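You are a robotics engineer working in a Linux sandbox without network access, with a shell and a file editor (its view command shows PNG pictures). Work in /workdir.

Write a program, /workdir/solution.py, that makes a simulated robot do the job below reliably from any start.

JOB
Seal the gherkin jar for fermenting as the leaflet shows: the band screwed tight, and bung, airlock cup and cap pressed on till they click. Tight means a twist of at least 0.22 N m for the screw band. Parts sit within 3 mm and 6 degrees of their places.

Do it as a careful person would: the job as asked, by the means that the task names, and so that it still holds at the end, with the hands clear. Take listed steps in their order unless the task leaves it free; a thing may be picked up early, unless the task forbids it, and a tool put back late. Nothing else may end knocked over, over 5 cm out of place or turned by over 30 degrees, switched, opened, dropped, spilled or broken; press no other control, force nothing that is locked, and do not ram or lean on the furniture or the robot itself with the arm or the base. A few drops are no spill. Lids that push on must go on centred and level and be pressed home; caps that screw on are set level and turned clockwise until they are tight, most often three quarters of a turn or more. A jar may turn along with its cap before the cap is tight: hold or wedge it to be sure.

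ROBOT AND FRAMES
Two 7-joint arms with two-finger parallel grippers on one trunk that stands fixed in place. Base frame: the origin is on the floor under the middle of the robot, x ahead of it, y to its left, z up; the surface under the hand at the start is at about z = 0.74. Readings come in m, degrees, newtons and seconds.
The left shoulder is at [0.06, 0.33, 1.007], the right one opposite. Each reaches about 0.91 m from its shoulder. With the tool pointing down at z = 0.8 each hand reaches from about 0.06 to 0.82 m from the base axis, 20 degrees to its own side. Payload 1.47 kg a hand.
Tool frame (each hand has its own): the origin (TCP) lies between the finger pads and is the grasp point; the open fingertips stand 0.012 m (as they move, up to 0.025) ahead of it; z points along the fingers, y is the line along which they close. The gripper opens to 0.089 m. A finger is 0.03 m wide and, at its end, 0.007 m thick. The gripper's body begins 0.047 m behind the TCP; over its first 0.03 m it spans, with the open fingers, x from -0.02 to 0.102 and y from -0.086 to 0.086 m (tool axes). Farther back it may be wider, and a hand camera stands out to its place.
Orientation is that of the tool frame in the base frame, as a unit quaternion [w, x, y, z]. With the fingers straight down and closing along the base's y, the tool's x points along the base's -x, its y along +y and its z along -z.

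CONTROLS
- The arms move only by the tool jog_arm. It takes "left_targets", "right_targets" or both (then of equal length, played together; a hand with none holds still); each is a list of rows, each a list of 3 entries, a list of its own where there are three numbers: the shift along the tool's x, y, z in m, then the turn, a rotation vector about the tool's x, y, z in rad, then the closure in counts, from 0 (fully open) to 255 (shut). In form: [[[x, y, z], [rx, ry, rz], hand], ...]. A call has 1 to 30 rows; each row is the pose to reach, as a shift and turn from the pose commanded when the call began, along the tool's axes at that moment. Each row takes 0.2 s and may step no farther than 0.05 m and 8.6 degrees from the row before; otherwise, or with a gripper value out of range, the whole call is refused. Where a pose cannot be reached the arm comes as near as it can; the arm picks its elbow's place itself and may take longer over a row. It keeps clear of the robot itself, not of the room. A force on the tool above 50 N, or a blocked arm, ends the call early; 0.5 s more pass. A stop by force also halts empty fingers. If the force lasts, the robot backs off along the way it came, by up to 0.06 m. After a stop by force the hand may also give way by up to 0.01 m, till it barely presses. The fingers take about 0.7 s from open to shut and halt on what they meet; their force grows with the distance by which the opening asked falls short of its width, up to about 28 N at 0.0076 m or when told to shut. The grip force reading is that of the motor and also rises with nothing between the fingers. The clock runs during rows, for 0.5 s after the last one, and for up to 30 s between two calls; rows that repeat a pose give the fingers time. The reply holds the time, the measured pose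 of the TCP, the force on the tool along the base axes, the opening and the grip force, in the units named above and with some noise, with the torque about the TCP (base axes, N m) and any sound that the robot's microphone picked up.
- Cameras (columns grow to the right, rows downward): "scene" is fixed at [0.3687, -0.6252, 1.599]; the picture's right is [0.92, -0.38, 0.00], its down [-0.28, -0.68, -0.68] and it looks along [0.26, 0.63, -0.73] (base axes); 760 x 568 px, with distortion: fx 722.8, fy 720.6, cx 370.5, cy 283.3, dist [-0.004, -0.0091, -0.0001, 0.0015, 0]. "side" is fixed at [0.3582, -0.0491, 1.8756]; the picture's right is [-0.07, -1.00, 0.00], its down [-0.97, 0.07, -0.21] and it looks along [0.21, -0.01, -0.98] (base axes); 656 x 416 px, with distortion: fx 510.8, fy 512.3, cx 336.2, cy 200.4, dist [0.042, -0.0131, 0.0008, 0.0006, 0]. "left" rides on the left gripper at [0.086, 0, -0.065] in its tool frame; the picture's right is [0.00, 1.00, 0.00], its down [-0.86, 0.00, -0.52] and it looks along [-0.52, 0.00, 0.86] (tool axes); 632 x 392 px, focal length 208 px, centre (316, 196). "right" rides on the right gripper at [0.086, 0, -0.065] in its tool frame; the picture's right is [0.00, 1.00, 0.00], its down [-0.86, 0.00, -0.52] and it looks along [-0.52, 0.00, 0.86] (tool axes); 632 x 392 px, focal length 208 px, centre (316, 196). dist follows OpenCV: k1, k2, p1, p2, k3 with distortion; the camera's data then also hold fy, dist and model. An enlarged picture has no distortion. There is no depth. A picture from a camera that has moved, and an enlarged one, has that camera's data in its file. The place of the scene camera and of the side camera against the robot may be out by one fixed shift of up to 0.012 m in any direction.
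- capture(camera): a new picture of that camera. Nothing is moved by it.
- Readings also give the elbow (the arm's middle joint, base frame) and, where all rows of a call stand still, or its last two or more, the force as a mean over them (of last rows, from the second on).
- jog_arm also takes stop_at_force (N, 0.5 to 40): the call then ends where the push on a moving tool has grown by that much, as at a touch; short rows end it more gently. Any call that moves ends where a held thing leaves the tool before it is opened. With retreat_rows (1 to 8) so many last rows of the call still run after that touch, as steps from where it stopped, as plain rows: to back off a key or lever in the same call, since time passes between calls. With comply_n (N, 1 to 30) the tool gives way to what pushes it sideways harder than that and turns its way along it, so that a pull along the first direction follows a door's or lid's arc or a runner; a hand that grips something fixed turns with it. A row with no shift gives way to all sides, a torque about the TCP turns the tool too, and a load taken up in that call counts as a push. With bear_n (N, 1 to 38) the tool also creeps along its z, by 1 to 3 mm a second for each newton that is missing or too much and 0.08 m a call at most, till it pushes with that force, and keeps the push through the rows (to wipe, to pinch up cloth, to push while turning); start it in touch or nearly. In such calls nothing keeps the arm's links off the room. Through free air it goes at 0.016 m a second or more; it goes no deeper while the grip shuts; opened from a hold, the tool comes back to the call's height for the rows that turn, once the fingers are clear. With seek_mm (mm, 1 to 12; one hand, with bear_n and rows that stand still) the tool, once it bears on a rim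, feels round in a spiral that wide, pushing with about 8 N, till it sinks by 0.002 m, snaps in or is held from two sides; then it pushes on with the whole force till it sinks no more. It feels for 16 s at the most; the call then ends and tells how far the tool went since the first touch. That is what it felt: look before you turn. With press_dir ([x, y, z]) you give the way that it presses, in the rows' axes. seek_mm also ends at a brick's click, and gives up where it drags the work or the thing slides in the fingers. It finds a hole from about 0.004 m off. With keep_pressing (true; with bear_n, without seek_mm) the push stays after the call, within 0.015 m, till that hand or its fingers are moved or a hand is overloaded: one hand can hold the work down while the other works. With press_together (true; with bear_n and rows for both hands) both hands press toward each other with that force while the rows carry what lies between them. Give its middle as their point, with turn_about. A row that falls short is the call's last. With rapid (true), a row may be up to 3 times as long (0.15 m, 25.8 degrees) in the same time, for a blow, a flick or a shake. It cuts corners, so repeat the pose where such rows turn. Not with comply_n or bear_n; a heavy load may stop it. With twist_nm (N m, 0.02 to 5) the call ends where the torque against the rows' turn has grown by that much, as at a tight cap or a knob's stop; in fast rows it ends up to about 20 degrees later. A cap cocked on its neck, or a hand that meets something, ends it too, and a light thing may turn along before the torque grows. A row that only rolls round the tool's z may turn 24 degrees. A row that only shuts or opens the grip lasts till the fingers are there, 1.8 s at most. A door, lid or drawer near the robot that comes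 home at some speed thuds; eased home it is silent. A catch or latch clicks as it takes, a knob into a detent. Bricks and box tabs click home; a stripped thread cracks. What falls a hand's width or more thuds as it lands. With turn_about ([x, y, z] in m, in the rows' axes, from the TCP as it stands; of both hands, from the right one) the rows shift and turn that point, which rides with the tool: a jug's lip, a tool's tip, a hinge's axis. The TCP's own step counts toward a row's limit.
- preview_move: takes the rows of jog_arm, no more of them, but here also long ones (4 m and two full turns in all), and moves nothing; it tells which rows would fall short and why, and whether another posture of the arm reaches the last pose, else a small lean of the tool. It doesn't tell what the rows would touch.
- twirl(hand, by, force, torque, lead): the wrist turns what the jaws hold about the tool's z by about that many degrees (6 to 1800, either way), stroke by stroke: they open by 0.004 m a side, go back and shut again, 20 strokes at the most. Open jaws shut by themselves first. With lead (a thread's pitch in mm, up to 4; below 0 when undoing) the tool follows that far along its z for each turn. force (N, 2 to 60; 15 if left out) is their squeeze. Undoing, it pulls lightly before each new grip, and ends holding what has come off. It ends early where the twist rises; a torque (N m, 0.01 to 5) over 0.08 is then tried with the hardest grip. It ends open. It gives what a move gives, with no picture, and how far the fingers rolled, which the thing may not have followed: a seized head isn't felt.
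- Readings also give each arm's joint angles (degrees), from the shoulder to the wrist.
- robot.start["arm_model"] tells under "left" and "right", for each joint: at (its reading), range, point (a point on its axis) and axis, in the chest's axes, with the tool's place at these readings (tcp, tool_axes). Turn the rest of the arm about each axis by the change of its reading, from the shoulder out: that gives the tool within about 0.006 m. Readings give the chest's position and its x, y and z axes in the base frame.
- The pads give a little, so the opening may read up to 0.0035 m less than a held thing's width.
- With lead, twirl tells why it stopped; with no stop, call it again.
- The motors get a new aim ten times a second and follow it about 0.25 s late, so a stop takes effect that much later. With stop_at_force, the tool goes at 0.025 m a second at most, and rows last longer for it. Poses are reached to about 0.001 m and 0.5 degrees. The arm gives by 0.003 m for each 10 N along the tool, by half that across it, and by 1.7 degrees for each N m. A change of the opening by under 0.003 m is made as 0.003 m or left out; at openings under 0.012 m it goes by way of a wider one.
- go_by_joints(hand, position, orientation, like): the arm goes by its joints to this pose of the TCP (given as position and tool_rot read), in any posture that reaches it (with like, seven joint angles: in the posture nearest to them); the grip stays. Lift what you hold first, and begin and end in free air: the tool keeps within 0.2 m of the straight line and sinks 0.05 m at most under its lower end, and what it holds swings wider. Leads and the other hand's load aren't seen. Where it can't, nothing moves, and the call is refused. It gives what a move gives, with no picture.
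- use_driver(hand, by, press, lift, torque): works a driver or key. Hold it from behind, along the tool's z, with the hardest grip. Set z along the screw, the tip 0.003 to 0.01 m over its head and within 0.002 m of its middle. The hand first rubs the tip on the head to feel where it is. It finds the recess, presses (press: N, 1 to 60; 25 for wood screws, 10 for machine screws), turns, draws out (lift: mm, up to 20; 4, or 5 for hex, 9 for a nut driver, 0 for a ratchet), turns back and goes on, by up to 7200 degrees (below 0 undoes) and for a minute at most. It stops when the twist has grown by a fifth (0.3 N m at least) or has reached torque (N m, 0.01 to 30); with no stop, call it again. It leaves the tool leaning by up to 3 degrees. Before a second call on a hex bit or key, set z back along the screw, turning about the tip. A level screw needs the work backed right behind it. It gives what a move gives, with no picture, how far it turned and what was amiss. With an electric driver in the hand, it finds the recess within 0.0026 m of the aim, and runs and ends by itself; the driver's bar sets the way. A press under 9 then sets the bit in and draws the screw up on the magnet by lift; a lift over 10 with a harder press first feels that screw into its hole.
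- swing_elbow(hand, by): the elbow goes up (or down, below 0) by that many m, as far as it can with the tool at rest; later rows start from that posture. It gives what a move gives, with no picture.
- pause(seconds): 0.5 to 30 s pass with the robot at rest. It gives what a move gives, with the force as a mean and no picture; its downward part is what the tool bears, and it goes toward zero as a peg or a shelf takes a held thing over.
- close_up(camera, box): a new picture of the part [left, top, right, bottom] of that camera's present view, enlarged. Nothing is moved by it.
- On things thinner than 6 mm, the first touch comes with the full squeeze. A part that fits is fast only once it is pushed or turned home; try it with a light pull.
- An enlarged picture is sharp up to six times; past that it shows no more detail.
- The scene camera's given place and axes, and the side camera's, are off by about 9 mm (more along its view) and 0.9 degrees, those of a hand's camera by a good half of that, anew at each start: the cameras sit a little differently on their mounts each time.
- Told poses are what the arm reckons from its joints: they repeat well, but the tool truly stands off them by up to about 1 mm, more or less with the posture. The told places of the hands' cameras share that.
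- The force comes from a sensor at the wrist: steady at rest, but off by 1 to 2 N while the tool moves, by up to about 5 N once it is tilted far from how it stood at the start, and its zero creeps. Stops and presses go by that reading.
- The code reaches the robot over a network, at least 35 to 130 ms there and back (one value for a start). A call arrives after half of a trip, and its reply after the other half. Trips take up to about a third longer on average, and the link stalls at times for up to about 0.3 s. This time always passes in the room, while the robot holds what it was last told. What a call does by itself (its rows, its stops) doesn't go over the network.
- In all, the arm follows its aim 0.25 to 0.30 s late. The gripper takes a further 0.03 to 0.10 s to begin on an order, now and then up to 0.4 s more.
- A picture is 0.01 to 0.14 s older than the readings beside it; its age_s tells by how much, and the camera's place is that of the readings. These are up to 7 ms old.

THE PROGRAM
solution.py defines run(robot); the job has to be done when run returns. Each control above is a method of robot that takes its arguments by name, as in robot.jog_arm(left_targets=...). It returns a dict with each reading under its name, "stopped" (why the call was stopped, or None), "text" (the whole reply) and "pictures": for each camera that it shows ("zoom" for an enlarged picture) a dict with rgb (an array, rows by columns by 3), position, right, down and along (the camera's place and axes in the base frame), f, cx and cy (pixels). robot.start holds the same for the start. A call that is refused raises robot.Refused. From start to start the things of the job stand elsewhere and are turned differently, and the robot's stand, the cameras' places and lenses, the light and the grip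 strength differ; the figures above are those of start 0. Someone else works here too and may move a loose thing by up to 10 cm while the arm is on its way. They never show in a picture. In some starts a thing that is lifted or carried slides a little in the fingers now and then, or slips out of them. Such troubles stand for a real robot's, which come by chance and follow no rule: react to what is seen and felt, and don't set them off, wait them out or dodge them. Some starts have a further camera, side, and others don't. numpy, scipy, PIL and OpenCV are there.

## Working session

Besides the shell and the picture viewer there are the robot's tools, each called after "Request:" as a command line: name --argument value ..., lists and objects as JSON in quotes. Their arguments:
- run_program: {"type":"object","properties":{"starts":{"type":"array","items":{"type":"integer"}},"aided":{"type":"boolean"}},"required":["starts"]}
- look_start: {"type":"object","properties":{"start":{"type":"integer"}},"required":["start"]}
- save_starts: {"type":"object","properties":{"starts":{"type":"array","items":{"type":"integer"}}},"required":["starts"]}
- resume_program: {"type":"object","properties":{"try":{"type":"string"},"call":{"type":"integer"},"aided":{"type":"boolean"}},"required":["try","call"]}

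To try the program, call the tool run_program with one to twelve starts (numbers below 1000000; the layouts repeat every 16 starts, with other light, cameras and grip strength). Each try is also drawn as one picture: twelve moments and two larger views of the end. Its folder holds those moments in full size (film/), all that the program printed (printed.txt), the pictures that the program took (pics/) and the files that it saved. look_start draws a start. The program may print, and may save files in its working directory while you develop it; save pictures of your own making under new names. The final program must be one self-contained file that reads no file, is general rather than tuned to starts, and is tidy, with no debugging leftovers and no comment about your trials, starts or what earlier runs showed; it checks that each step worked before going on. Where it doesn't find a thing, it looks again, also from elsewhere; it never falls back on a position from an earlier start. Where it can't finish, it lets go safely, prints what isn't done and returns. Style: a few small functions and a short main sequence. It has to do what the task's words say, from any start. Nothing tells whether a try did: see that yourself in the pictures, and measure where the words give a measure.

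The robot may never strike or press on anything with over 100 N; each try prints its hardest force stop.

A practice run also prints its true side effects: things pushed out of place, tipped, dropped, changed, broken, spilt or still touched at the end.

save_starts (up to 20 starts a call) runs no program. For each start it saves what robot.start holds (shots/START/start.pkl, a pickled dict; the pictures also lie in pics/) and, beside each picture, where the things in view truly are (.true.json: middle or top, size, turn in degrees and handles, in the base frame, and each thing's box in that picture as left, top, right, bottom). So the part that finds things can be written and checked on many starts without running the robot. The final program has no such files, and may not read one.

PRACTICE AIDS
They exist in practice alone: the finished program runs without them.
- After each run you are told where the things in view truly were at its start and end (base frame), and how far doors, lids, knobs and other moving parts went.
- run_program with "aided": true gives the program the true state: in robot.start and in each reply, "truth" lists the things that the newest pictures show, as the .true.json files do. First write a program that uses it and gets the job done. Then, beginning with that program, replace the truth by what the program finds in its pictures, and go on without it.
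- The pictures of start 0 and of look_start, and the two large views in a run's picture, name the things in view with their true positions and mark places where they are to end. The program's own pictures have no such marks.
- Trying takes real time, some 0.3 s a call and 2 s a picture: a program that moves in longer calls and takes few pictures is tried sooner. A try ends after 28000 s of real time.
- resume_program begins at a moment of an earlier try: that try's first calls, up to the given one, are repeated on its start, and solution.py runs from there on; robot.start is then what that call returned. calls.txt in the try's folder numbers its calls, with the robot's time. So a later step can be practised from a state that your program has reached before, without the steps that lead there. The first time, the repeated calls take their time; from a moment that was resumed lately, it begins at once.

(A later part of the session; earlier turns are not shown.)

```bash
cd /workdir; cat src/c_arm.py src/d_scene.py
```

```text
# ---------------------------------------------------------------- moving an arm

DOWN = turn(np.pi * X)
ARM_LENGTH = 0.638  # the most that is asked from shoulder to wrist
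ELBOW_UP = [0, -25, 0, 125, 0, 80, 0]
FOREARM = [(-0.06, 0), (0, 0), (0.06, 0), (0.12, 0), *product((0, 0.06), (-0.06, 0.06))]  # back from the wrist, and aside
FOREARM_RADII = [0.055] + [0.07] * 4 + [0.06] * 4

# Edges of a finger that its hand's camera sees: both ends in mm (y from the pad, z from the tip), points.
FINGER_EDGES = [((-11, 0.2, -1.3), (9, 0.2, -1.24), 10), ((-14.9, 0.2, -33), (-14.88, 0.2, -6), 14),
                ((15.9, 7.1, -11), (15.9, 7.1, -5), 4), ((14.2, 3, -0.67), (14.2, 6, -0.67), 4),
                ((8, 14.03, -28), (8, 13.85, -15), 6)]


class Trouble(Exception):
    """A step went wrong; the message says how."""


class Arm:
    def __init__(self, robot, side):
        self.robot, self.side = robot, side
        self.sign = 1 if side == "left" else -1
        self.shoulder = np.array([0.06, 0.33 * self.sign, 1.007])
        self.rest = shift([0.35, 0.43 * self.sign, 1.08]) @ DOWN
        self.mount, self.closure, self.clicks, self.load = CAMERA_MOUNT, 0, 0, ()
        self.read(self.call("pause", seconds=0.5))

    def call(self, control, **arguments):
        try:
            return getattr(self.robot, control)(**arguments)
        except self.robot.Refused as refusal:
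            raise Trouble(f"{control} was refused ({refusal})") from None

    def read(self, reply):
        position, rotation, self.force, self.torque, self.gap = (
            np.array(reply[f"{self.side}_{key}"]) for key in ("position", "tool_rot", "wrist_force", "ft_torque", "finger_gap"))
        self.pose = shift(position) @ turn(Rotation.from_quat(np.roll(rotation, -1)).as_rotvec())
        self.text, self.stopped = reply["text"], reply["stopped"]
        self.clicks += len(re.findall("heard.*(snap|click)", self.text))

    def rows(self, poses):
        """Poses as rows for this hand, reckoned from where it now stands."""
        steps = [inverse(self.pose) @ pose for pose in poses]
        return {f"{self.side}_targets": [[origin(step).tolist(), turn_vector(step).tolist(), self.closure] for step in steps]}

    def jog(self, poses, **options):
        self.read(self.call("jog_arm", **self.rows(poses), **options))
        if "out of reach" in self.text:
            raise Trouble(f"the {self.side} arm fell short")

    def bearing(self, point):
        return np.arctan2(point[1] - self.shoulder[1], point[0] - self.shoulder[0])

    def facing(self, point):
        """The frame at that point with x away from the shoulder and z up."""
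        return shift(point) @ turn(self.bearing(point) * Z)

    def lean_and_twist(self, pose):
        """The tool's lean from straight down, and its twist from where the last joint reads zero."""
        lean, bearing = swing(-Z, axis(pose)), self.bearing(origin(pose))
        ahead = turn(-lean)[:3, :3] @ pose[:3, 0]
        return lean, (np.arctan2(ahead[1], ahead[0]) - bearing + np.pi) % (2 * np.pi) - np.pi, bearing

    def wrist(self, pose):
        flange = origin(pose) - 0.247 * axis(pose)
        return flange - 0.076 * unit(np.cross(axis(pose), np.cross(flange - self.shoulder, axis(pose))))

    def forearm(self, pose):
        """Middles of balls that cover the flange, the forearm and the housing on either side of the wrist."""
        wrist = self.wrist(pose)
        back = unit(self.shoulder - wrist)
        aside = unit(np.cross(back, axis(pose)))
        return np.r_[[origin(pose) - 0.2 * axis(pose)], wrist + np.array(FOREARM) @ [back, aside]]

    def spans(self, pose):
        return norm(self.wrist(pose) - self.shoulder) < ARM_LENGTH

    def leaned(self, pose):
        """The pose, with the tool leaning outward as much as the arm needs to get there."""
        across = np.cross(unit((origin(pose) - self.shoulder) * [1, 1, 0]), Z)
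        poses = [turn(lean * DEG * across, origin(pose)) @ pose for lean in range(0, 61, 3)]
        return next(filter(self.spans, poses), poses[-1])

    def path(self, start, end, step=0.04):
        """Poses from one to the other, turning the way round that the wrist allows."""
        ends = []
        for pose in (start, end):
            lean, twist, bearing = self.lean_and_twist(pose)
            ends.append(np.r_[origin(pose), lean, twist + bearing])
        change = ends[1] - ends[0]
        count = int(max(norm(change[:3]) / step, (norm(change[3:6]) + abs(change[6])) / 0.145)) + 1
        return [shift(v[:3]) @ turn(v[3:6]) @ turn(v[6] * Z) @ DOWN for v in np.linspace(*ends, count + 1)[1:]]

    def route(self, stops, step=0.04):
        return [pose for start, end in zip(stops, stops[1:]) for pose in self.path(start, end, step)]

    def can_move(self, *targets):
        poses = self.route([self.pose, *targets])
        stops = [k for k, pose in enumerate(poses) if any(np.allclose(pose, target, atol=1e-5) for target in targets)]
        chosen = np.union1d(stops, np.linspace(0, len(poses) - 1, 30 - len(stops)).astype(int))
        return "every row is in reach" in self.call("preview_move", **self.rows([poses[k] for k in chosen]))["text"]

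    def move(self, *targets, step=0.04):
        """Go through free air by way of these poses."""
        poses = self.route([self.pose, *targets], step)
        for first in range(0, len(poses), 30):
            self.jog(poses[first:first + 30])
            if self.stopped:
                raise Trouble(f"the {self.side} arm was {self.stopped}")

    def settle(self, target):
        """Go to a pose and take out what error is left."""
        for _ in range(4):
            self.move(target, step=0.02)
            if norm(origin(self.pose) - origin(target)) < 0.25 * MM:
                return

    def touch(self, target, force=3, step=3 * MM):
        """Creep toward a pose; tells whether something was met on the way."""
        self.jog(self.path(self.pose, target, max(step, norm(origin(target) - origin(self.pose)) / 29)), stop_at_force=force)
        return self.stopped is not None

    def press(self, force, rows=10, **options):
        """Push down, then ease off. The arm gives way outward under a load, so the push leans inward."""
        down = (unit(-Z - 0.13 * self.facing(origin(self.pose))[:3, 0]) @ self.pose[:3, :3]).tolist()
        self.jog([self.pose] * rows, bear_n=force, press_dir=down, **options)
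        if not self.stopped:
            self.jog([self.pose] * 6, bear_n=1, press_dir=down)

    def grip(self, gap):
        self.closure = int(np.clip(round((89.8 - gap / MM) / 0.355), 0, 255))
        self.jog([self.pose] * 2)

    def home(self):
        orientation = np.roll(Rotation.from_matrix(self.rest[:3, :3]).as_quat(), 1)
        self.read(self.call("go_by_joints", hand=self.side, position=origin(self.rest).tolist(),
                            orientation=orientation.tolist(), like=ELBOW_UP))

    def park(self):
        if norm(origin(self.pose) - origin(self.rest)) > 0.01:
            with suppress(Trouble):
                self.move(self.rest)
            self.home()

    def view(self, hand):
        return View(hand, self.mount, float(self.gap), self.load)

    def picture(self, box=None):
        if box is None:
            picture = self.call("capture", camera=self.side)["pictures"][self.side]
        else:
            picture = self.call("close_up", camera=self.side, box=[float(edge) for edge in box])["pictures"]["zoom"]
        camera = Rotation.from_matrix(np.c_[picture["right"], picture["down"], picture["along"]])
        view = self.view(shift(origin(self.pose)) @ turn(camera.as_rotvec()) @ turn(-turn_vector(CAMERA_MOUNT)))
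        view.rgb, view.f, view.centre = picture["rgb"].astype(np.float32), picture["f"], np.r_[picture["cx"], picture["cy"]] - 0.5
        return view

    def look(self, point, radius):
        """An enlarged view of the ball of that radius about the point."""
        x, y, depth = apply(inverse(self.pose @ self.mount), point)
        half = FRAME / 2 * np.clip(2 * FOCAL * radius * norm([x, y, depth]) / depth ** 2 / FRAME[1], 1 / 5, 1)
        centre = np.clip(FRAME / 2 + FOCAL * np.array([x, y]) / depth, half, FRAME - half)
        return self.picture([*(centre - half), *(centre + half)])

    def calibrate(self):
        """Find how the hand's camera sits on its mount, from its view of the fingers against the table."""
        for place in ([0.37, 0.3, 1.05], [0.35, 0.4, 1.0], [0.4, 0.2, 1.05]):
            self.move(shift(np.multiply(place, [1, self.sign, 1])) @ DOWN @ turn(48 * DEG * Y))
            views = []
            for gap in (17, 37, 58, 90):
                self.grip(gap * MM)
                views.append(self.picture([180, 190, 452, 359]).from_hand())
            start, = scan(finger_model, views, [np.eye(4)], lattice(*[span(17 * MM, MM)] * 3), MM, 1)
            fit = refine(finger_model, views, start, widths=(6, 6, 4, 4, 3, 2, 1.5, 1, 1, 1))
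            if fit.share > 0.75:
                self.mount = inverse(fit.pose) @ self.mount
                return
        raise Trouble(f"the {self.side} camera doesn't show the fingers")


def finger_model(view, pose):
    points, tangents = [], []
    for (first, last, count), mirror in product(FINGER_EDGES, ([1, 1, 1], [1, -1, 1])):
        points.extend((np.linspace(first, last, count) * MM + [0, view.gap / 2, fingertip(view.gap)]) * mirror)
        tangents.extend([unit(np.subtract(last, first)) * mirror] * count)
    return apply(pose, points), tangents @ pose[:3, :3].T


# ---------------------------------------------------------------- what is where

PEGS = [(0.035, -0.13, 0.016), (0.035, -0.23, 0.007), (-0.07, -0.13, 0.007)]  # their tops, from the board's middle
BEARINGS = [(-35, 35, -85, 85, -60, 60, 0, -120, 120), (-100, 10, 100, -20, 60, -60)]
SURE, LIKELY = 0.53, 0.42  # share of its edges that proves a part anywhere, and where it is expected

# Mean and spread of log(red / green), log(green / blue) and log(brightness), taking the board as grey.
COLOURS = {
    "jar": [(0, 0.52, -0.94), (0.08, 0.15, 0.3)],
    "weight": [(-0.25, -0.17, -0.33), (0.1, 0.08, 0.3)],
    "seal": [(0.95, 0.2, -0.5), (0.3, 0.18, 0.4)],
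    "lid": [(0.05, -0.02, 0.37), (0.06, 0.06, 0.14)],
    "band": [(0.3, 0.68, -0.4), (0.12, 0.16, 0.45)],
    "bung": [(0.06, 0, -1.35), (0.1, 0.1, 0.35)],
    "cup": [(-0.09, -0.13, -0.17), (0.05, 0.05, 0.25)],
    "bell": [(0.38, 1.2, -0.5), (0.15, 0.25, 0.5)],
    "cap": [(0.98, 0.06, -0.37), (0.3, 0.18, 0.4)],
}


class Scene:
    """The arms, and the poses of the things as they were last seen."""

    def __init__(self, robot):
        self.arms = [Arm(robot, "right"), Arm(robot, "left")]
        self.board = self.leaflet = self.carried = None
        self.poses, self.stack, self.overviews = {}, ["jar"], []

    def arms_for(self, point):
        return sorted(self.arms, key=lambda arm: norm(point - arm.shoulder))

    def seat(self, name):
        return self.poses["jar"] @ shift(Z * KINDS[name].seat * MM)

    def centre_on(self, point):
        """Take the jar to stand upright on the board under this point."""
        self.poses["jar"] = shift([*point[:2], BOARD])

    def group(self, name):
        """The part, and those that are looked for together with it."""
        if name == "jar":
            return [part for part in self.stack if part != "weight"]
        return [name, "band"] if name == "lid" and "band" in self.stack else [name]

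    def top(self):
        return BOARD + max(KINDS[name].seat * MM + size(name)[1] for name in self.stack)

    def from_leaflet(self, points):
        return box_distance(apply(inverse(self.leaflet), points), (-0.155, -0.22, -0.3), (0.16, 0.22, 0.006))

    def from_things(self, points, but=None):
        """How far points are from the things that stand on the table and the board."""
        on_board = apply(inverse(self.board), points)
        pegs = [box_distance(on_board - peg, (-0.011, -0.011, -0.02), (0.011, 0.011, 0)) for peg in PEGS]
        parts = [part_distance(name, apply(inverse(self.seat(name)), points)) if name in self.stack
                 else part_distance(name, apply(inverse(pose), points)) - 3 * MM
                 for name, pose in self.poses.items() if name not in (self.stack if but == "jar" else [but])]
        return np.min([*pegs, *parts, self.from_leaflet(points)], 0)

    def from_all(self, points, but=None):
        board = box_distance(apply(inverse(self.board), points), (-0.133, -0.303, -1), (0.133, 0.303, 0))
        return np.min([self.from_things(points, but), board, points[..., 2] - TABLE], 0)

    def use(self, arm):
        """Make room for this arm."""
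        for other in self.arms:
            if other is not arm:
                other.park()


def look_around(scene):
    """Take wide views of the table from both hands."""
    scene.overviews = []
    for arm in scene.arms:
        scene.use(arm)
        for x, y in ((0.5, 0.1), (0.68, 0.28), (0.46, 0.32)):
            arm.move(shift([x, y * arm.sign, 1.07]) @ DOWN @ turn(40 * DEG * Y))
            scene.overviews.append(arm.picture())


def find_sheet(views, length, width, guess):
    """Find a rectangle of known height and slope anywhere on the table."""
    model = sheet_model(length, width)
    poses = [shift(y * Y) @ turn(yaw * Z, origin(guess)) @ guess for y, yaw in product(span(0.5, 0.1), span(15 * DEG, 3 * DEG))]
    starts = scan(model, views, poses, lattice(span(0.16, 0.008), span(0.05, 0.008), [0]), 0.008, 10)
    fits = [refine(model, views, start, UPRIGHT, widths=(6, 4, 3, 2, 1.5, 1, 1)) for start in starts]
    return max(fits, key=lambda fit: fit.score).pose


def colours_at(view, points):
    return cv2.remap(view.rgb, view.project(points).astype(np.float32), None, cv2.INTER_LINEAR)


def likely_places(scene, name):
    """Where the wide views show the colour of a part, the likeliest first."""
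    xs, ys = span(0.33, 0.003), span(0.57, 0.003)
    grid = apply(scene.board, lattice(xs, ys, [0.055 if name == "jar" else 0.008])).reshape(len(xs), len(ys), 3)
    board = apply(scene.board, lattice(span(0.12, 0.01), span(0.29, 0.01), [0]))[None]
    mean, spread = COLOURS[name]
    likeness = np.zeros(grid.shape[:2])
    for view in scene.overviews:
        grey = np.median(colours_at(view, board)[view.shows(board)], 0)
        tint = np.log((colours_at(view, grid) / grey + 0.05) / 1.05) @ [[1, 0, 1 / 3], [-1, 1, 1 / 3], [0, -1, 1 / 3]]
        likeness += np.exp(-norm((tint - mean) / spread) ** 2 / 2) * view.shows(grid)
    likeness = ndimage.gaussian_filter(likeness * (scene.from_leaflet(grid) > 0), 0.8 * size(name)[0] / 0.003)
    peaks = (likeness == ndimage.maximum_filter(likeness, 9)) & (likeness > 0.15 * likeness.max())
    taken = [middle(other, pose) for other, pose in scene.poses.items() if other not in scene.stack]
    places = grid[peaks][np.argsort(-likeness[peaks])]
    return [place for place in places if all(norm((place - point)[:2]) > 0.025 for point in taken)][:4]


def view_pair(scene, name, point, bearings):
    """Two enlarged views of a place from above, from the first bearings that nothing stands in the way of."""
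    arm = scene.arms_for(point)[0]
    scene.use(arm)
    facing = arm.facing([*point[:2], max(1.06, point[2] + 0.12)])
    tool = DOWN @ turn(40 * DEG * Y)
    poses = [arm.leaned(facing @ shift(apply(turn(bearing * DEG * Z), -0.15 * X)) @ tool) for bearing in bearings]
    poses.sort(key=lambda pose: not arm.spans(pose) or scene.from_things(
        np.linspace(point, origin(pose @ arm.mount), 40)[4:], name).min() < size(name)[0])
    views = []
    for pose in poses[:2]:
        arm.move(pose)
        views.append(arm.look(point, extent(name) + 0.02))
    return views


def ways_to_lie(name, point):
    """Poses of a part with its widest place at a point, for all directions of its axis."""
    widest = np.mean([z for r, z in PROFILES[name] if r * MM >= size(name)[0]]) * MM
    poses = []
    for tip in np.arange(0, 21, 5) * DEG if name == "jar" else np.arange(0, 181, 15) * DEG:
        for bearing in np.linspace(0, 2 * np.pi, int(np.sin(tip) * max(24, extent(name) / 1.4 / MM)) + 1, endpoint=False):
            poses.append(shift(point) @ turn(bearing * Z) @ turn(tip * Y) @ shift(-Z * widest))
    return poses


def inspect(scene, name, point, bearings):
    views = view_pair(scene, name, point, bearings)
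    shifts = lattice(span(0.018, 0.003), span(0.018, 0.003), span(0.018, 0.003))
    rough = fit_part(scene.group(name), views, ways_to_lie(name, point), shifts, keep=8, blur=1.5 * MM)
    return right_way_round(name, views, fit_near(scene.group(name), views, rough.pose))


def find(scene, name):
    """Measure a part's pose: where it was, else where the wide views hint, else after a new look around."""
    known = scene.poses.pop(name, None)
    if known is not None:
        views = view_pair(scene, name, middle(name, known), BEARINGS[0])
        fit = right_way_round(name, views, fit_near(scene.group(name), views, known))
        if fit.share > SURE:
            scene.poses[name] = fit.pose
            return
        look_around(scene)
    for bearings in BEARINGS:
        for place in likely_places(scene, name) + ([] if name == "jar" else [middle(name, scene.seat(name))]):
            fit = inspect(scene, name, place, bearings)
            if fit.share > SURE:
                scene.poses[name] = fit.pose
                return
        look_around(scene)
    raise Trouble(f"the {name} is nowhere to be seen")


def survey(scene):
    for arm in scene.arms:
        arm.home()
    for arm in scene.arms:
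        arm.calibrate()
    look_around(scene)
    scene.board = find_sheet(scene.overviews, 0.26, 0.6, shift([0.66, 0, BOARD]))
    scene.leaflet = find_sheet(scene.overviews, 0.297, 0.42, shift([0.9, 0, 0.876]) @ turn(-60 * DEG * Y))
    for name in ("jar", "cap", "bell", "bung", "cup", "weight", "seal", "band", "lid"):
        find(scene, name)
```

```bash
cd /workdir; cat src/e_plan.py
```

```text
# ---------------------------------------------------------------- choosing a grasp

HOVER = 0.045
SPARE = 0.011  # how much wider than a part the jaws open for it
SPINS = [turn(spin * Z) for spin in np.arange(0, 360, 10) * DEG]

# pitch: degrees between the tool and the part's axis. hand: the tool's pose in the part's frame.
Grasp = namedtuple("Grasp", "cost pitch hand width")


@dataclass
class Plan:
    name: str
    arm: Arm
    width: float  # of the part, between the pads
    hold: np.ndarray  # the part's pose in the tool frame
    take: np.ndarray  # the tool's pose where it takes the part
    put: np.ndarray  # the tool's pose where it leaves it


@lru_cache(None)
def grasps(name):
    """All ways to pinch a part, with a finger's end or with its corner."""
    found, radius = [], size(name)[0]
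    for from_below, (width, low, high, aside) in enumerate(np.multiply(GRIPS[name], MM)):
        line, tip = lattice([0], [0], np.arange(low, high, MM / 4)), fingertip(width)
        end = shift(Z * low) @ DOWN if from_below else shift(Z * high)
        depths = [depth * MM for depth in (5, 6.5, 8, 9.5, 12, 14, 17, 20, 24, 30, 40) if (depth - 9) * MM < high - low]
        for pitch in range(0, 91 if from_below else 121, 10):
            reaches = {*(np.interp(pitch, [0, 15, 45, 90], [-15.5, -8, most - 9, most]) * MM for most in (4.5, 9)),
                       min(radius - 2.5 * MM, 15.5 * MM) - 31 * MM * max(np.cos(pitch * DEG), 0)}
            for reach, depth, camera_side in product(reaches, depths, (0, np.pi) if pitch or aside else (0,)):
                corner = end @ shift([reach, aside, -depth]) @ DOWN @ turn(pitch * DEG * Y)
                hand = corner @ shift([15.5 * MM, 0, -tip]) @ turn(camera_side * Z)
                x, _, z = apply(inverse(hand), line).T
                held = (abs(x) < 14.5 * MM) & (z < tip - 1.3 * MM) & (z > tip - 37 * MM)
                if held.sum() >= 14 and part_distance(name, apply(hand, hand_points(width + SPARE)[0])).min() > 0.9 * MM:
                    cost = 3 * max(16 - held.sum() / 4, 0) + (abs(x[held].mean()) + depth / 10) / MM + bool(camera_side) * pitch
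                    found.append(Grasp(cost, 180 - pitch if from_below else pitch, hand, width))
    return found


def backed(hand, distance=HOVER):
    """The hand drawn back as straight up as its fingers can slide off a part."""
    return shift(distance * unit(Z - hand[2, 1] * hand[:3, 1])) @ hand


def aloft(scene, arm, hand):
    """The pose over this one from which the hand can travel over everything."""
    hover = backed(hand)
    return arm.leaned(raised(hover, max(scene.top() + 0.1 - hover[2, 3], 0)))


def room(scene, arm, name, hands, gap, coarse=1):
    """For each pose of the hand, how far it and the forearm stay from everything but the named part."""
    points, margins = hand_points(gap, coarse)
    points = np.array([np.r_[apply(hand, points), arm.forearm(hand)] for hand in hands])
    return (scene.from_all(points, name) - np.r_[margins, FOREARM_RADII]).min(1)


def approach(scene, arm, name, pose, grasp, gap, margin):
    """The best way round the part's axis to hold it at that pose, or None."""
    hands = [hand for hand in (pose @ spin @ grasp for spin in SPINS)
             if axis(hand @ CAMERA_MOUNT)[2] < -0.3 and abs(hand[2, 1]) < 0.8 and hand[1, 3] * arm.sign > -0.25
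             and abs(arm.lean_and_twist(hand)[1]) < 140 * DEG and arm.spans(backed(hand))]
    if not hands:
        return None
    hands = np.array(hands)[room(scene, arm, name, hands, gap, coarse=5) > margin]
    costs = [abs(arm.lean_and_twist(hand)[1]) + 4 * angle(axis(hand), -Z) + 10 * max(norm(arm.wrist(hand) - arm.shoulder), 0.55)
             - 200 * min(scene.from_things(apply(hand, hand_points(gap, 5)[0]), name).min(), 0.02) for hand in hands]
    for hand in hands[np.argsort(costs)]:
        way = [hand, *arm.route([hand, backed(hand), aloft(scene, arm, hand)], step=0.02)]
        if arm.spans(way[-1]) and all(room(scene, arm, name, [step], gap)[0] > margin for step in way):
            return hand
    return None


def ways_to_hold(scene, name, pose, arms, pitches, spare=SPARE):
    """Plans, the easiest first, to take a part at a pose by a grasp whose pitch is in a range, and near its first end."""
    def effort(grasp):
        return grasp.cost + 3 * max(abs(grasp.pitch - tilt(pose)) - 35, 0) + abs(grasp.pitch - pitches[0])

    usable = [grasp for grasp in grasps(name) if abs(grasp.pitch - tilt(pose)) < (95 if name == "jar" else 65)
              and min(pitches) <= grasp.pitch <= max(pitches)]
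    for grasp, arm in product(sorted(usable, key=effort), arms):
        hand = approach(scene, arm, name, pose, grasp.hand, grasp.width + spare, 1.4 * MM)
        if hand is not None:
            yield Plan(name, arm, grasp.width, inverse(grasp.hand), hand, hand)


def in_reach(scene, plan):
    arm = plan.arm
    scene.use(arm)
    return arm.can_move(aloft(scene, arm, plan.take), plan.take, arm.leaned(raised(plan.put, HOVER)), plan.put)


def plan_move(scene, name, goals, pitches, drop=0):
    """Find an arm and a grasp that take a part from where it lies to one of the goals, or None."""
    if not goals:
        return None
    for plan in ways_to_hold(scene, name, scene.poses[name], scene.arms_for(origin(goals[0])), pitches):
        for goal in goals:
            put = approach(scene, plan.arm, name, raised(goal, drop), inverse(plan.hold), plan.width, 0.5 * MM)
            if put is not None and in_reach(scene, replace(plan, put=put)):
                return replace(plan, put=raised(put, -drop))
    return None


def plan_fitting(scene, name):
    return plan_move(scene, name, [scene.seat(name)], (0, KINDS[name].lean), KINDS[name].drop * MM)


def shoulder_distances(scene, points):
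    """Level distances to the nearer and to the farther shoulder."""
    return np.sort([norm((points - arm.shoulder)[..., :2]) for arm in scene.arms], 0)


def free_spots(scene, name):
    """A few level places with room around them, near to both arms."""
    spots = lattice(0.55 + span(0.1, 0.01), span(0.3, 0.01), [0])
    edge = box_distance(apply(inverse(scene.board), spots), (-0.13, -0.3, -9), (0.13, 0.3, 9))
    spots[:, 2] = np.where(edge < 0, BOARD, TABLE)
    free = np.minimum(scene.from_things(spots + 0.01 * Z, name) - 0.015, abs(edge)) - extent(name)
    from_jar = norm((spots - origin(scene.poses["jar"]))[:, :2])
    costs = np.maximum(shoulder_distances(scene, spots)[1], 0.6) - 2 * np.minimum(free, 0.03) - 2 * np.minimum(from_jar, 0.17)
    chosen = []
    for k in np.argsort(costs):
        if free[k] > 0.003 and all(norm(spots[k] - spot) > 0.07 for spot in chosen):
            chosen.append(spots[k])
    return chosen[:3]


def resting_poses(scene, name, tip):
    """Poses of a part on free spots: upright (tip 0), lying with its top away from the robot (90) or upside down (180)."""
    radius, height = size(name)
    rest = shift((radius if tip == 90 else height / 2) * Z) @ turn(tip * DEG * Y) @ shift(-height / 2 * Z)
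    bearings = (0, 45, -45, 90, -90) if tip == 90 else (0,)
    return [shift(spot) @ turn(bearing * DEG * Z) @ rest for spot, bearing in product(free_spots(scene, name), bearings)]


def plan_staging(scene, name, tip):
    return plan_move(scene, name, resting_poses(scene, name, tip), (tip, tip - 70, tip + 70))


def meeting(scene, first, second):
    """The two plans, changed so that the hands meet in front of the robot, or None."""
    giver, taker, back = first.arm, second.arm, shift(-0.07 * Z)
    points, boxes = hand_points(second.width + SPARE)[0], [*hand_boxes(first.width), *hand_boxes(first.width + SPARE)]
    pairings = [pairing for pairing in (second.hold @ spin @ inverse(first.hold) for spin in SPINS)
                if all(box_distance(apply(inverse(pairing), points), *box).min() > 2.5 * MM for box in boxes)]
    for x, lean, bearing, roll in product((0.44, 0.39), (90, 60), (90, 65), (60, 0)) if pairings else ():
        hand = (shift([x, 0, TABLE + 0.125]) @ turn(-taker.sign * bearing * DEG * Z) @ DOWN
                @ turn(lean * DEG * Y) @ turn(-taker.sign * roll * DEG * Z))
        offers = [offer for offer in hand @ pairings if axis(offer)[2] < 0.1 and axis(offer)[0] > -0.2 and offer[0, 0] > -0.1]
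        for offer in sorted(offers, key=lambda offer: -offer[:3, 0] @ [1, 0, 0.4]):
            plans = replace(first, put=offer), replace(second, take=hand)
            rooms = [room(scene, arm, first.name, [pose, pose @ back], 0.08, 2) for arm, pose in ((giver, offer), (taker, hand))]
            if np.min(rooms) > 0.01 and all(in_reach(scene, plan) for plan in plans):
                return plans
    return None


def plan_passing(scene, name):
    """Plans for one hand to take a part from below and for the other to take it over and fit it, or None."""
    kind, pose = KINDS[name], scene.poses[name]
    for giver, taker in permutations(scene.arms_for(origin(pose))):
        fittings = ways_to_hold(scene, name, raised(scene.seat(name), (kind.drop + 1) * MM), [taker], (0, kind.lean), 0)
        seconds = list(islice(fittings, 12))
        for first in islice(ways_to_hold(scene, name, pose, [giver], (180, 90)), 20 * bool(seconds)):
            for second in seconds:
                if plans := meeting(scene, first, second):
                    return plans
    return None
```

```bash
cd /workdir; cat src/f_steps.py src/g_fit.py
```

```text
# ---------------------------------------------------------------- taking and leaving a part

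def vantage_points(scene, arm, name, pose):
    """Two poses near the hand's present one that show a part well, and from well apart."""
    hand, point, spots = arm.pose, middle(name, pose), []
    level = turn(np.arctan2(hand[1, 1], hand[0, 1]) * Z)
    for step in apply(level, lattice(span(0.09, 0.045), span(0.09, 0.045), [0])):
        spot = arm.leaned(shift(step) @ hand)
        if not step.any() or room(scene, arm, None, arm.path(hand, spot, 0.03), round(float(arm.gap), 3), 2).min() > 4 * MM:
            view = arm.view(spot)
            edges = apply(pose, outline(name, apply(inverse(pose), origin(view.pose)), 4 * MM)[0])
            spots.append((spot, min(view.shows(edges).mean(), 0.95) ** 2 * (1 - 1.5 * norm(step)), unit(origin(view.pose) - point)))
    pairs = sorted(combinations(spots, 2), key=lambda two: -two[0][1] * two[1][1] * min(angle(two[0][2], two[1][2]), 30 * DEG))
    return next(([a[0], b[0]] for a, b in pairs[:12] if arm.can_move(a[0], hand, b[0])), [hand])


def sight(scene, arm, name, pose, level=False, loose=False):
    """Measure a part from close by."""
    hand, views = arm.pose, []
    for spot in vantage_points(scene, arm, name, pose):
        arm.move(hand, spot)
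        views.append(arm.look(middle(name, pose), extent(name) + 0.01))
    arm.move(hand)
    fit = fit_near(scene.group(name), views, pose, level)
    if loose:
        fit = right_way_round(name, views, fit)
    if fit.share < LIKELY:
        raise Trouble(f"the {name} isn't where it should be")
    return fit.pose


def close_on(plan):
    if plan.arm.touch(plan.take):
        raise Trouble(f"the fingers met something on their way to the {plan.name}")
    plan.arm.grip(plan.width - KINDS[plan.name].squeeze * MM)


def grasp(scene, plan):
    """Look at the part from close by, and close the fingers on it."""
    name, arm, pose = plan.name, plan.arm, plan.take @ plan.hold
    scene.use(arm)
    arm.grip(plan.width + SPARE)
    arm.move(aloft(scene, arm, plan.take), backed(plan.take))
    seen = scene.poses[name] = sight(scene, arm, name, pose, level=tilt(pose) < 2, loose=True)
    tip = swing(axis(pose), axis(seen))
    if norm(tip) > 12 * DEG:
        raise Trouble(f"the {name} lies otherwise than it seemed")
    plan.take = shift(middle(name, seen) - middle(name, pose)) @ turn(tip, middle(name, pose)) @ plan.take
    arm.settle(backed(plan.take, 0.03))
    close_on(plan)


def is_held(plan):
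    return plan.arm.gap > plan.width - (KINDS[plan.name].squeeze - 1.6) * MM


def check_hold(plan):
    """Measure how the part sits in the fingers."""
    name, arm = plan.name, plan.arm
    if not is_held(plan):
        raise Trouble(f"the {name} isn't in the fingers")
    view = arm.look(middle(name, arm.pose @ plan.hold), extent(name) + 0.012).from_hand()
    if name == "bung":  # It is squashed, so its size doesn't tell how far from the camera it is.
        across = unit(np.cross(middle(name, plan.hold) - origin(view.pose), Y))
        fit = fit_part([name], [view], [plan.hold], np.outer(span(0.006, MM), across), free=np.r_[across, 0, 0, 0][None])
    else:
        tips = lattice(span(4 * DEG * (name == "bell"), 4 * DEG), span(20 * DEG, 4 * DEG), [0])
        poses = [turn(tip, 0.02 * Z) @ plan.hold for tip in tips]
        free = np.eye(6) if name in ("seal", "bell") else np.eye(6)[[0, 1, 2, 4]]
        fit = fit_part([name], [view], poses, lattice(span(0.008, MM), [0], span(0.008, MM)), free=free)
    if fit.share < LIKELY:
        raise Trouble(f"the {name} has shifted too far in the fingers")
    plan.hold, arm.load = fit.pose, [bounds(name, fit.pose)]


def take(scene, plan):
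    grasp(scene, plan)
    scene.carried = plan
    plan.arm.move(backed(plan.arm.pose, 0.035), step=0.01)
    check_hold(plan)


def carry(scene, plan, goal):
    """Take the held part to a pose of the tool, no higher over things than it has to be."""
    arm, way, levels = plan.arm, plan.arm.path(plan.arm.pose, goal, 0.02), np.arange(0.78, 1.2, 0.01)
    corners, floors = lattice(*np.linspace(*bounds(plan.name, plan.hold), 4).T), []
    for pose in way:
        hands = [raised(pose, level - pose[2, 3]) for level in levels]
        load = np.array([apply(hand, corners) for hand in hands])
        free = np.minimum(room(scene, arm, plan.name, hands, plan.width, 3), scene.from_all(load, plan.name).min(1))
        floors.append(levels[free < 0.02].max(initial=0.78) + 0.01)
    heights = ndimage.maximum_filter1d([arm.pose[2, 3], *floors], 3)
    arm.move(*(arm.leaned(raised(pose, height - pose[2, 3])) for pose, height in zip([arm.pose, *way], heights)), goal)


def aim(plan, goal):
    """The tool's pose nearest to the planned one that has the held part at the goal."""
    hand = turn(swing(axis(plan.put @ plan.hold), axis(goal))) @ plan.put
    return shift(origin(goal) - origin(hand @ plan.hold)) @ hand


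def let_go(scene, plan):
    name, arm, hand = plan.name, plan.arm, plan.arm.pose
    if name == "bell":  # Barely open jaws guide it as it slides down.
        arm.grip(plan.width + 0.8 * MM)
    arm.grip(plan.width + (2.5 if name == "weight" else 8) * MM)
    scene.poses[name], scene.carried, arm.load = hand @ plan.hold, None, ()
    arm.move(backed(hand), step=0.01)


def set_down(scene, plan, goal):
    """Carry the held part to a pose on the table and leave it there."""
    arm = plan.arm
    carry(scene, plan, raised(aim(plan, goal), 0.03))
    with suppress(Trouble):
        check_hold(plan)
    hand = aim(plan, goal)
    arm.move(raised(hand, 0.025))
    arm.touch(raised(hand, -0.004), step=MM)
    let_go(scene, plan)
    arm.move(aloft(scene, arm, hand))


def pass_over(scene, first, second):
    """Take a part with one hand and give it to the other."""
    giver, taker, back = first.arm, second.arm, shift(-0.07 * Z)
    take(scene, first)
    carry(scene, first, first.put)
    check_hold(first)
    giver.settle(aim(first, second.take @ second.hold))
    taker.grip(second.width + SPARE)
    taker.move(raised(second.take @ back, 0.15), second.take @ back)
    try:
        taker.settle(second.take @ shift(-0.03 * Z))
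        close_on(second)
    except Trouble:
        taker.move(second.take @ back)
        raise
    giver.grip(first.width + SPARE)
    scene.carried, giver.load = second, ()
    giver.move(giver.pose @ back, raised(giver.pose @ back, 0.15), step=0.02)
    giver.park()
    check_hold(second)


# ---------------------------------------------------------------- bringing things within reach

def jar_is_handy(scene):
    jar = scene.poses["jar"]
    near, far = shoulder_distances(scene, origin(jar))
    return near < 0.652 and far < 0.85 and tilt(jar) < 5 and abs(jar[2, 3] - BOARD) < 0.007


def jar_spots(scene, hemmed):
    """Places on the board that are handy for the jar, best first, and how far it has to be lifted on the way."""
    start = origin(scene.poses["jar"]) * [1, 1, 0] + BOARD * Z
    spots = apply(scene.board, lattice(span(0.075, 0.005), span(0.24, 0.005), [0]))
    near, far = shoulder_distances(scene, spots)
    free = scene.from_things(np.linspace(start, spots, 25) + 0.008 * Z, "jar") - size("jar")[0]
    blocked = free.min(0) < np.minimum(free[0] - MM, 0.005)
    crowding = 0
    for name in scene.poses.keys() - scene.stack:
        point = middle(name, scene.poses[name])
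        wanted = 0.3 if name == hemmed else np.interp(shoulder_distances(scene, point)[0], [0.55, 0.75], [0.1, 0.17])
        crowding += np.maximum(wanted - norm(spots - point), 0)
    costs = 0.3 * norm(spots - start) + np.maximum(far - 0.65, 0) + 2 * crowding + 0.15 * blocked
    good = (near < 0.642) & (far < 0.83) & (free[-1] > 0.008)
    return [(spots[k], 0.055 if blocked[k] else 0.004) for k in np.argsort(costs) if good[k]]


def move_jar(scene, hemmed=None):
    """Stand the jar within reach of both hands, out of the way of the loose parts and far from one that it hems in."""
    jar, sag = scene.poses["jar"], 0.006
    sunk = BOARD - jar[2, 3] + size("jar")[0] * norm(axis(jar)[:2])
    for spot, lift in jar_spots(scene, hemmed)[:60:10]:
        if jar_is_handy(scene) and norm(spot - origin(jar)) < 0.015:
            break
        if plan := plan_move(scene, "jar", [shift(spot)], (80, 90) if "cup" in scene.stack else (0, 60)):
            grasp(scene, plan)
            plan.arm.move(raised(plan.take, lift + sunk + sag), raised(plan.put, lift + sag), step=0.005)
            plan.arm.move(plan.put, step=0.002)
            let_go(scene, plan)
            scene.poses["jar"] = sight(scene, plan.arm, "jar", shift(spot))
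            plan.arm.move(aloft(scene, plan.arm, plan.put))
            break
    if not jar_is_handy(scene):
        raise Trouble("the jar isn't within reach")
    scene.centre_on(mouth("jar", scene.poses["jar"]))


def fetch(scene, name):
    """Get a part into a hand so that it can be fitted; if need be, by way of the other hand or a better spot."""
    for _ in range(4):
        tip = 90 * round(tilt(scene.poses[name]) / 90)
        if plan := plan_fitting(scene, name):
            take(scene, plan)
            return plan
        if tip and name != "cup" and (plans := plan_passing(scene, name)):
            pass_over(scene, *plans)
            return plans[1]
        if plan := (name != "cup" and plan_staging(scene, name, 0)) or (tip and plan_staging(scene, name, tip)):
            goal = plan.put @ plan.hold
            take(scene, plan)
            set_down(scene, plan, goal)
        else:
            move_jar(scene, hemmed=name)
        find(scene, name)
    raise Trouble(f"no hand can take the {name} as it lies")


# ---------------------------------------------------------------- fitting a part

GOES_ON = {"weight": "jar", "seal": "jar", "lid": "seal", "band": "lid", "bung": "lid", "cup": "bung", "bell": "cup", "cap": "cup"}
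PRESSES = {"seal": (0.036, [35]), "bung": (0.008, [19, 38]), "cup": (0.018, [38]), "cap": (0.014, [38])}  # opening, forces
TIGHT = 0.33


def measure_stack(scene, arm, name):
    """Measure a part on the jar, and the jar's place by it."""
    scene.poses[name] = sight(scene, arm, name, scene.seat(name), level=name != "cup")
    scene.centre_on(mouth(name, scene.poses[name]))


def lower_in(scene, plan, hover):
    """Measure the jar and the held part, and lower that into its place; tells whether it went in."""
    name, arm, kind = plan.name, plan.arm, KINDS[plan.name]
    measure_stack(scene, arm, GOES_ON[name])
    check_hold(plan)
    home = aim(plan, scene.seat(name))
    arm.settle(raised(home, hover))
    arm.touch(raised(home, (kind.drop - 2) * MM), force=2, step=MM)
    for options in ({"rows": 8}, {"rows": 2, "seek_mm": 3}):
        if name not in ("weight", "seal", "bell") and arm.pose[2, 3] - home[2, 3] > (kind.proud - 1) * MM:
            arm.press(10, **options)
    return arm.pose[2, 3] - home[2, 3] < max(kind.proud, kind.drop + 3) * MM


def put_on(scene, plan):
    """Carry the held part over the jar, and leave it in its place."""
    name, arm = plan.name, plan.arm
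    hover = scene.top() - scene.seat(name)[2, 3] + 0.006
    for _ in range(3):
        carry(scene, plan, arm.leaned(raised(aim(plan, scene.seat(name)), hover + 0.035)))
        if lower_in(scene, plan, hover):
            if name not in ("weight", "seal", "bell"):
                scene.centre_on(origin(arm.pose @ plan.hold))
            return let_go(scene, plan)
        arm.move(raised(arm.pose, 0.02))
    raise Trouble(f"the {name} doesn't go into its place")


def is_on(scene, name):
    """Whether the part was last seen in its place, if perhaps not yet pressed or screwed home."""
    off = inverse(scene.seat(name)) @ scene.poses[name]
    return norm(off[:2, 3]) < 0.005 and abs(off[2, 3]) < KINDS[name].proud * MM and tilt(off) < 10


def hand_over_jar(scene, height, gap):
    """Bring the nearer hand upright over the jar; gives it and its pose with the fingertips at that height."""
    point = origin(scene.poses["jar"]) + (height + fingertip(gap)) * Z
    arm = scene.arms_for(point)[0]
    hand = arm.facing(point) @ DOWN
    scene.use(arm)
    arm.move(aloft(scene, arm, raised(arm.pose, -HOVER)), aloft(scene, arm, hand))
    arm.grip(gap)
    arm.settle(raised(hand, max(scene.top() - BOARD - height, 0) + 0.018))
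    return arm, hand


def centre_seal(scene):
    """The seal is as wide as the neck, so closing the jaws on both, from two sides, centres it."""
    arm, hand = hand_over_jar(scene, 0.142, 0.066)
    for twist in (45, -45):
        arm.touch(hand @ turn(twist * DEG * Z))
        arm.grip(0.051)
        arm.grip(0.066)
    scene.centre_on(origin(arm.pose))


def press_home(scene, name):
    """Press a part down with the fingertips; all but the seal have to click."""
    def is_home():
        return name == "seal" or any(arm.clicks for arm in scene.arms)

    gap, forces = PRESSES[name]
    arm, hand = hand_over_jar(scene, KINDS[name].seat * MM + size(name)[1], gap)
    if not arm.touch(raised(hand, -0.005), step=2 * MM):
        raise Trouble(f"the {name} isn't under the fingertips")
    for force in forces:
        arm.press(force)
    if not is_home():
        arm.press(forces[-1], rows=30)
    arm.jog([raised(arm.pose, 0.02)] * 4)
    arm.move(arm.leaned(backed(hand)))
    if not is_home():
        raise Trouble(f"the {name} didn't click")
    return arm


def hold_jar(scene, arm):
    """Grip the jar's shoulder from the side; gives the way back out."""
    hand = arm.facing(origin(scene.poses["jar"]) + 0.126 * Z) @ DOWN @ turn(90 * DEG * Y) @ shift(-0.003 * Z)
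    way = [raised(hand, 0.008), raised(hand @ shift(-0.09 * Z), 0.008), raised(hand @ shift(-0.12 * Z), 0.1)]
    arm.grip(0.09)
    arm.move(way[2], way[1])
    if arm.touch(way[0], force=4):
        raise Trouble("the fingers met something on their way to the jar")
    arm.touch(hand, force=6)
    arm.grip(0.075)
    return way


def screw_band(scene):
    """One hand holds the jar while the other turns the band, stroke by stroke, till it is tight."""
    arm, hand = hand_over_jar(scene, 0.145, 0.071)
    holder, = set(scene.arms) - {arm}
    start = holder.facing(origin(hand)) @ turn(50 * DEG * Z) @ DOWN
    arm.settle(raised(start, 0.03))
    if arm.touch(start):
        raise Trouble("the fingers met something on their way to the band")
    way_out = hold_jar(scene, holder)
    try:
        for stroke in range(12):
            arm.grip(0.05)
            arm.jog([arm.pose @ turn(5 * k * DEG * Z) @ shift(min(k, 4) * (stroke == 0) * MM * Z) for k in range(1, 21)], twist_nm=0.15)
            stiff = arm.stopped
            arm.grip(0.071)
            arm.move(shift(origin(arm.pose) - origin(start)) @ start)
            if stiff and tighten(arm):
                return arm
        raise Trouble("the band doesn't get tight")
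    finally:
        holder.grip(0.09)
        holder.move(*way_out)
        holder.park()
        arm.move(backed(start), backed(hand))


def tighten(arm):
    """Turn on by single degrees; tells whether the twist came up to what is wanted."""
    slack, twist = arm.torque[2], 0
    arm.grip(0)
    for _ in range(15):
        arm.jog([arm.pose @ turn(DEG * Z)])
        twist = arm.torque[2] - slack
        if twist > TIGHT:
            break
    arm.grip(0.071)
    return twist > TIGHT


def check_seat(scene, arm, name):
    seat = scene.seat(name)
    pose = scene.poses[name] = sight(scene, arm, name, seat)
    if abs(pose[2, 3] - seat[2, 3]) > 0.0035 or tilt(pose) > 6:
        raise Trouble(f"the {name} isn't seated")
    if name not in ("weight", "bell"):
        scene.centre_on(middle(name, pose))


def fit_on(scene, name):
    if name == PARTS[0] or not jar_is_handy(scene):
        move_jar(scene)
    scene.centre_on(mouth("jar", scene.poses["jar"]))
    arm = None
    if not is_on(scene, name):
        for other in scene.arms:
            other.clicks = 0
        plan = fetch(scene, name)
        put_on(scene, plan)
        arm = plan.arm
    scene.stack.append(name)
    if name == "seal":
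        centre_seal(scene)
    if name == "band":
        arm = screw_band(scene)
    if name in PRESSES:
        arm = press_home(scene, name)
    if arm:
        check_seat(scene, arm, name)
        arm.move(aloft(scene, arm, raised(arm.pose, -HOVER)))


# ---------------------------------------------------------------- the job

def put_away(scene, plan):
    """Set a held part down on a free spot, else where it was taken."""
    for goal in resting_poses(scene, plan.name, 90 if plan.name == "cup" else 0):
        put = approach(scene, plan.arm, plan.name, goal, inverse(plan.hold), plan.width + SPARE, 0)
        if put is not None:
            return set_down(scene, replace(plan, put=put), goal)
    set_down(scene, replace(plan, put=plan.take), scene.poses[plan.name])


def draw_back(scene, arm):
    """Lift a hand clear of things and park it, which also untwists the arm."""
    with suppress(Trouble):
        if arm.pose[2, 3] < scene.top() + 0.07:
            arm.move(arm.leaned(backed(arm.pose)), aloft(scene, arm, arm.pose), step=0.02)
    with suppress(Trouble):
        arm.park()


def clear_hands(scene):
    """Draw both hands back, and put away what is still held."""
    plan = scene.carried
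    for arm in scene.arms:
        if not (plan and plan.arm is arm):
            with suppress(Trouble):
                arm.grip(arm.gap + 0.004)
    for arm in sorted(scene.arms, key=lambda arm: bool(arm.load)):
        draw_back(scene, arm)
    for _ in range(3):
        if scene.carried and is_held(plan):
            with suppress(Trouble):
                put_away(scene, plan)
            draw_back(scene, plan.arm)
    if plan:
        scene.carried, plan.arm.load = None, ()


def keep_trying(scene, name):
    for attempt in range(8):
        try:
            if attempt:
                find(scene, "jar")
                find(scene, name)
            return fit_on(scene, name)
        except Trouble as trouble:
            print(f"{name}: {trouble}")
            clear_hands(scene)
            scene.stack = [part for part in scene.stack if part != name]
    raise Trouble(f"the {name} could not be fitted")


def run(robot):
    scene = Scene(robot)
    try:
        survey(scene)
        for name in PARTS:
            keep_trying(scene, name)
        print("The jar is sealed.")
    except Trouble as trouble:
        print(f"Stopped: {trouble}. Not fitted: {', '.join(name for name in PARTS if name not in scene.stack)}.")
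    finally:
        clear_hands(scene)
```

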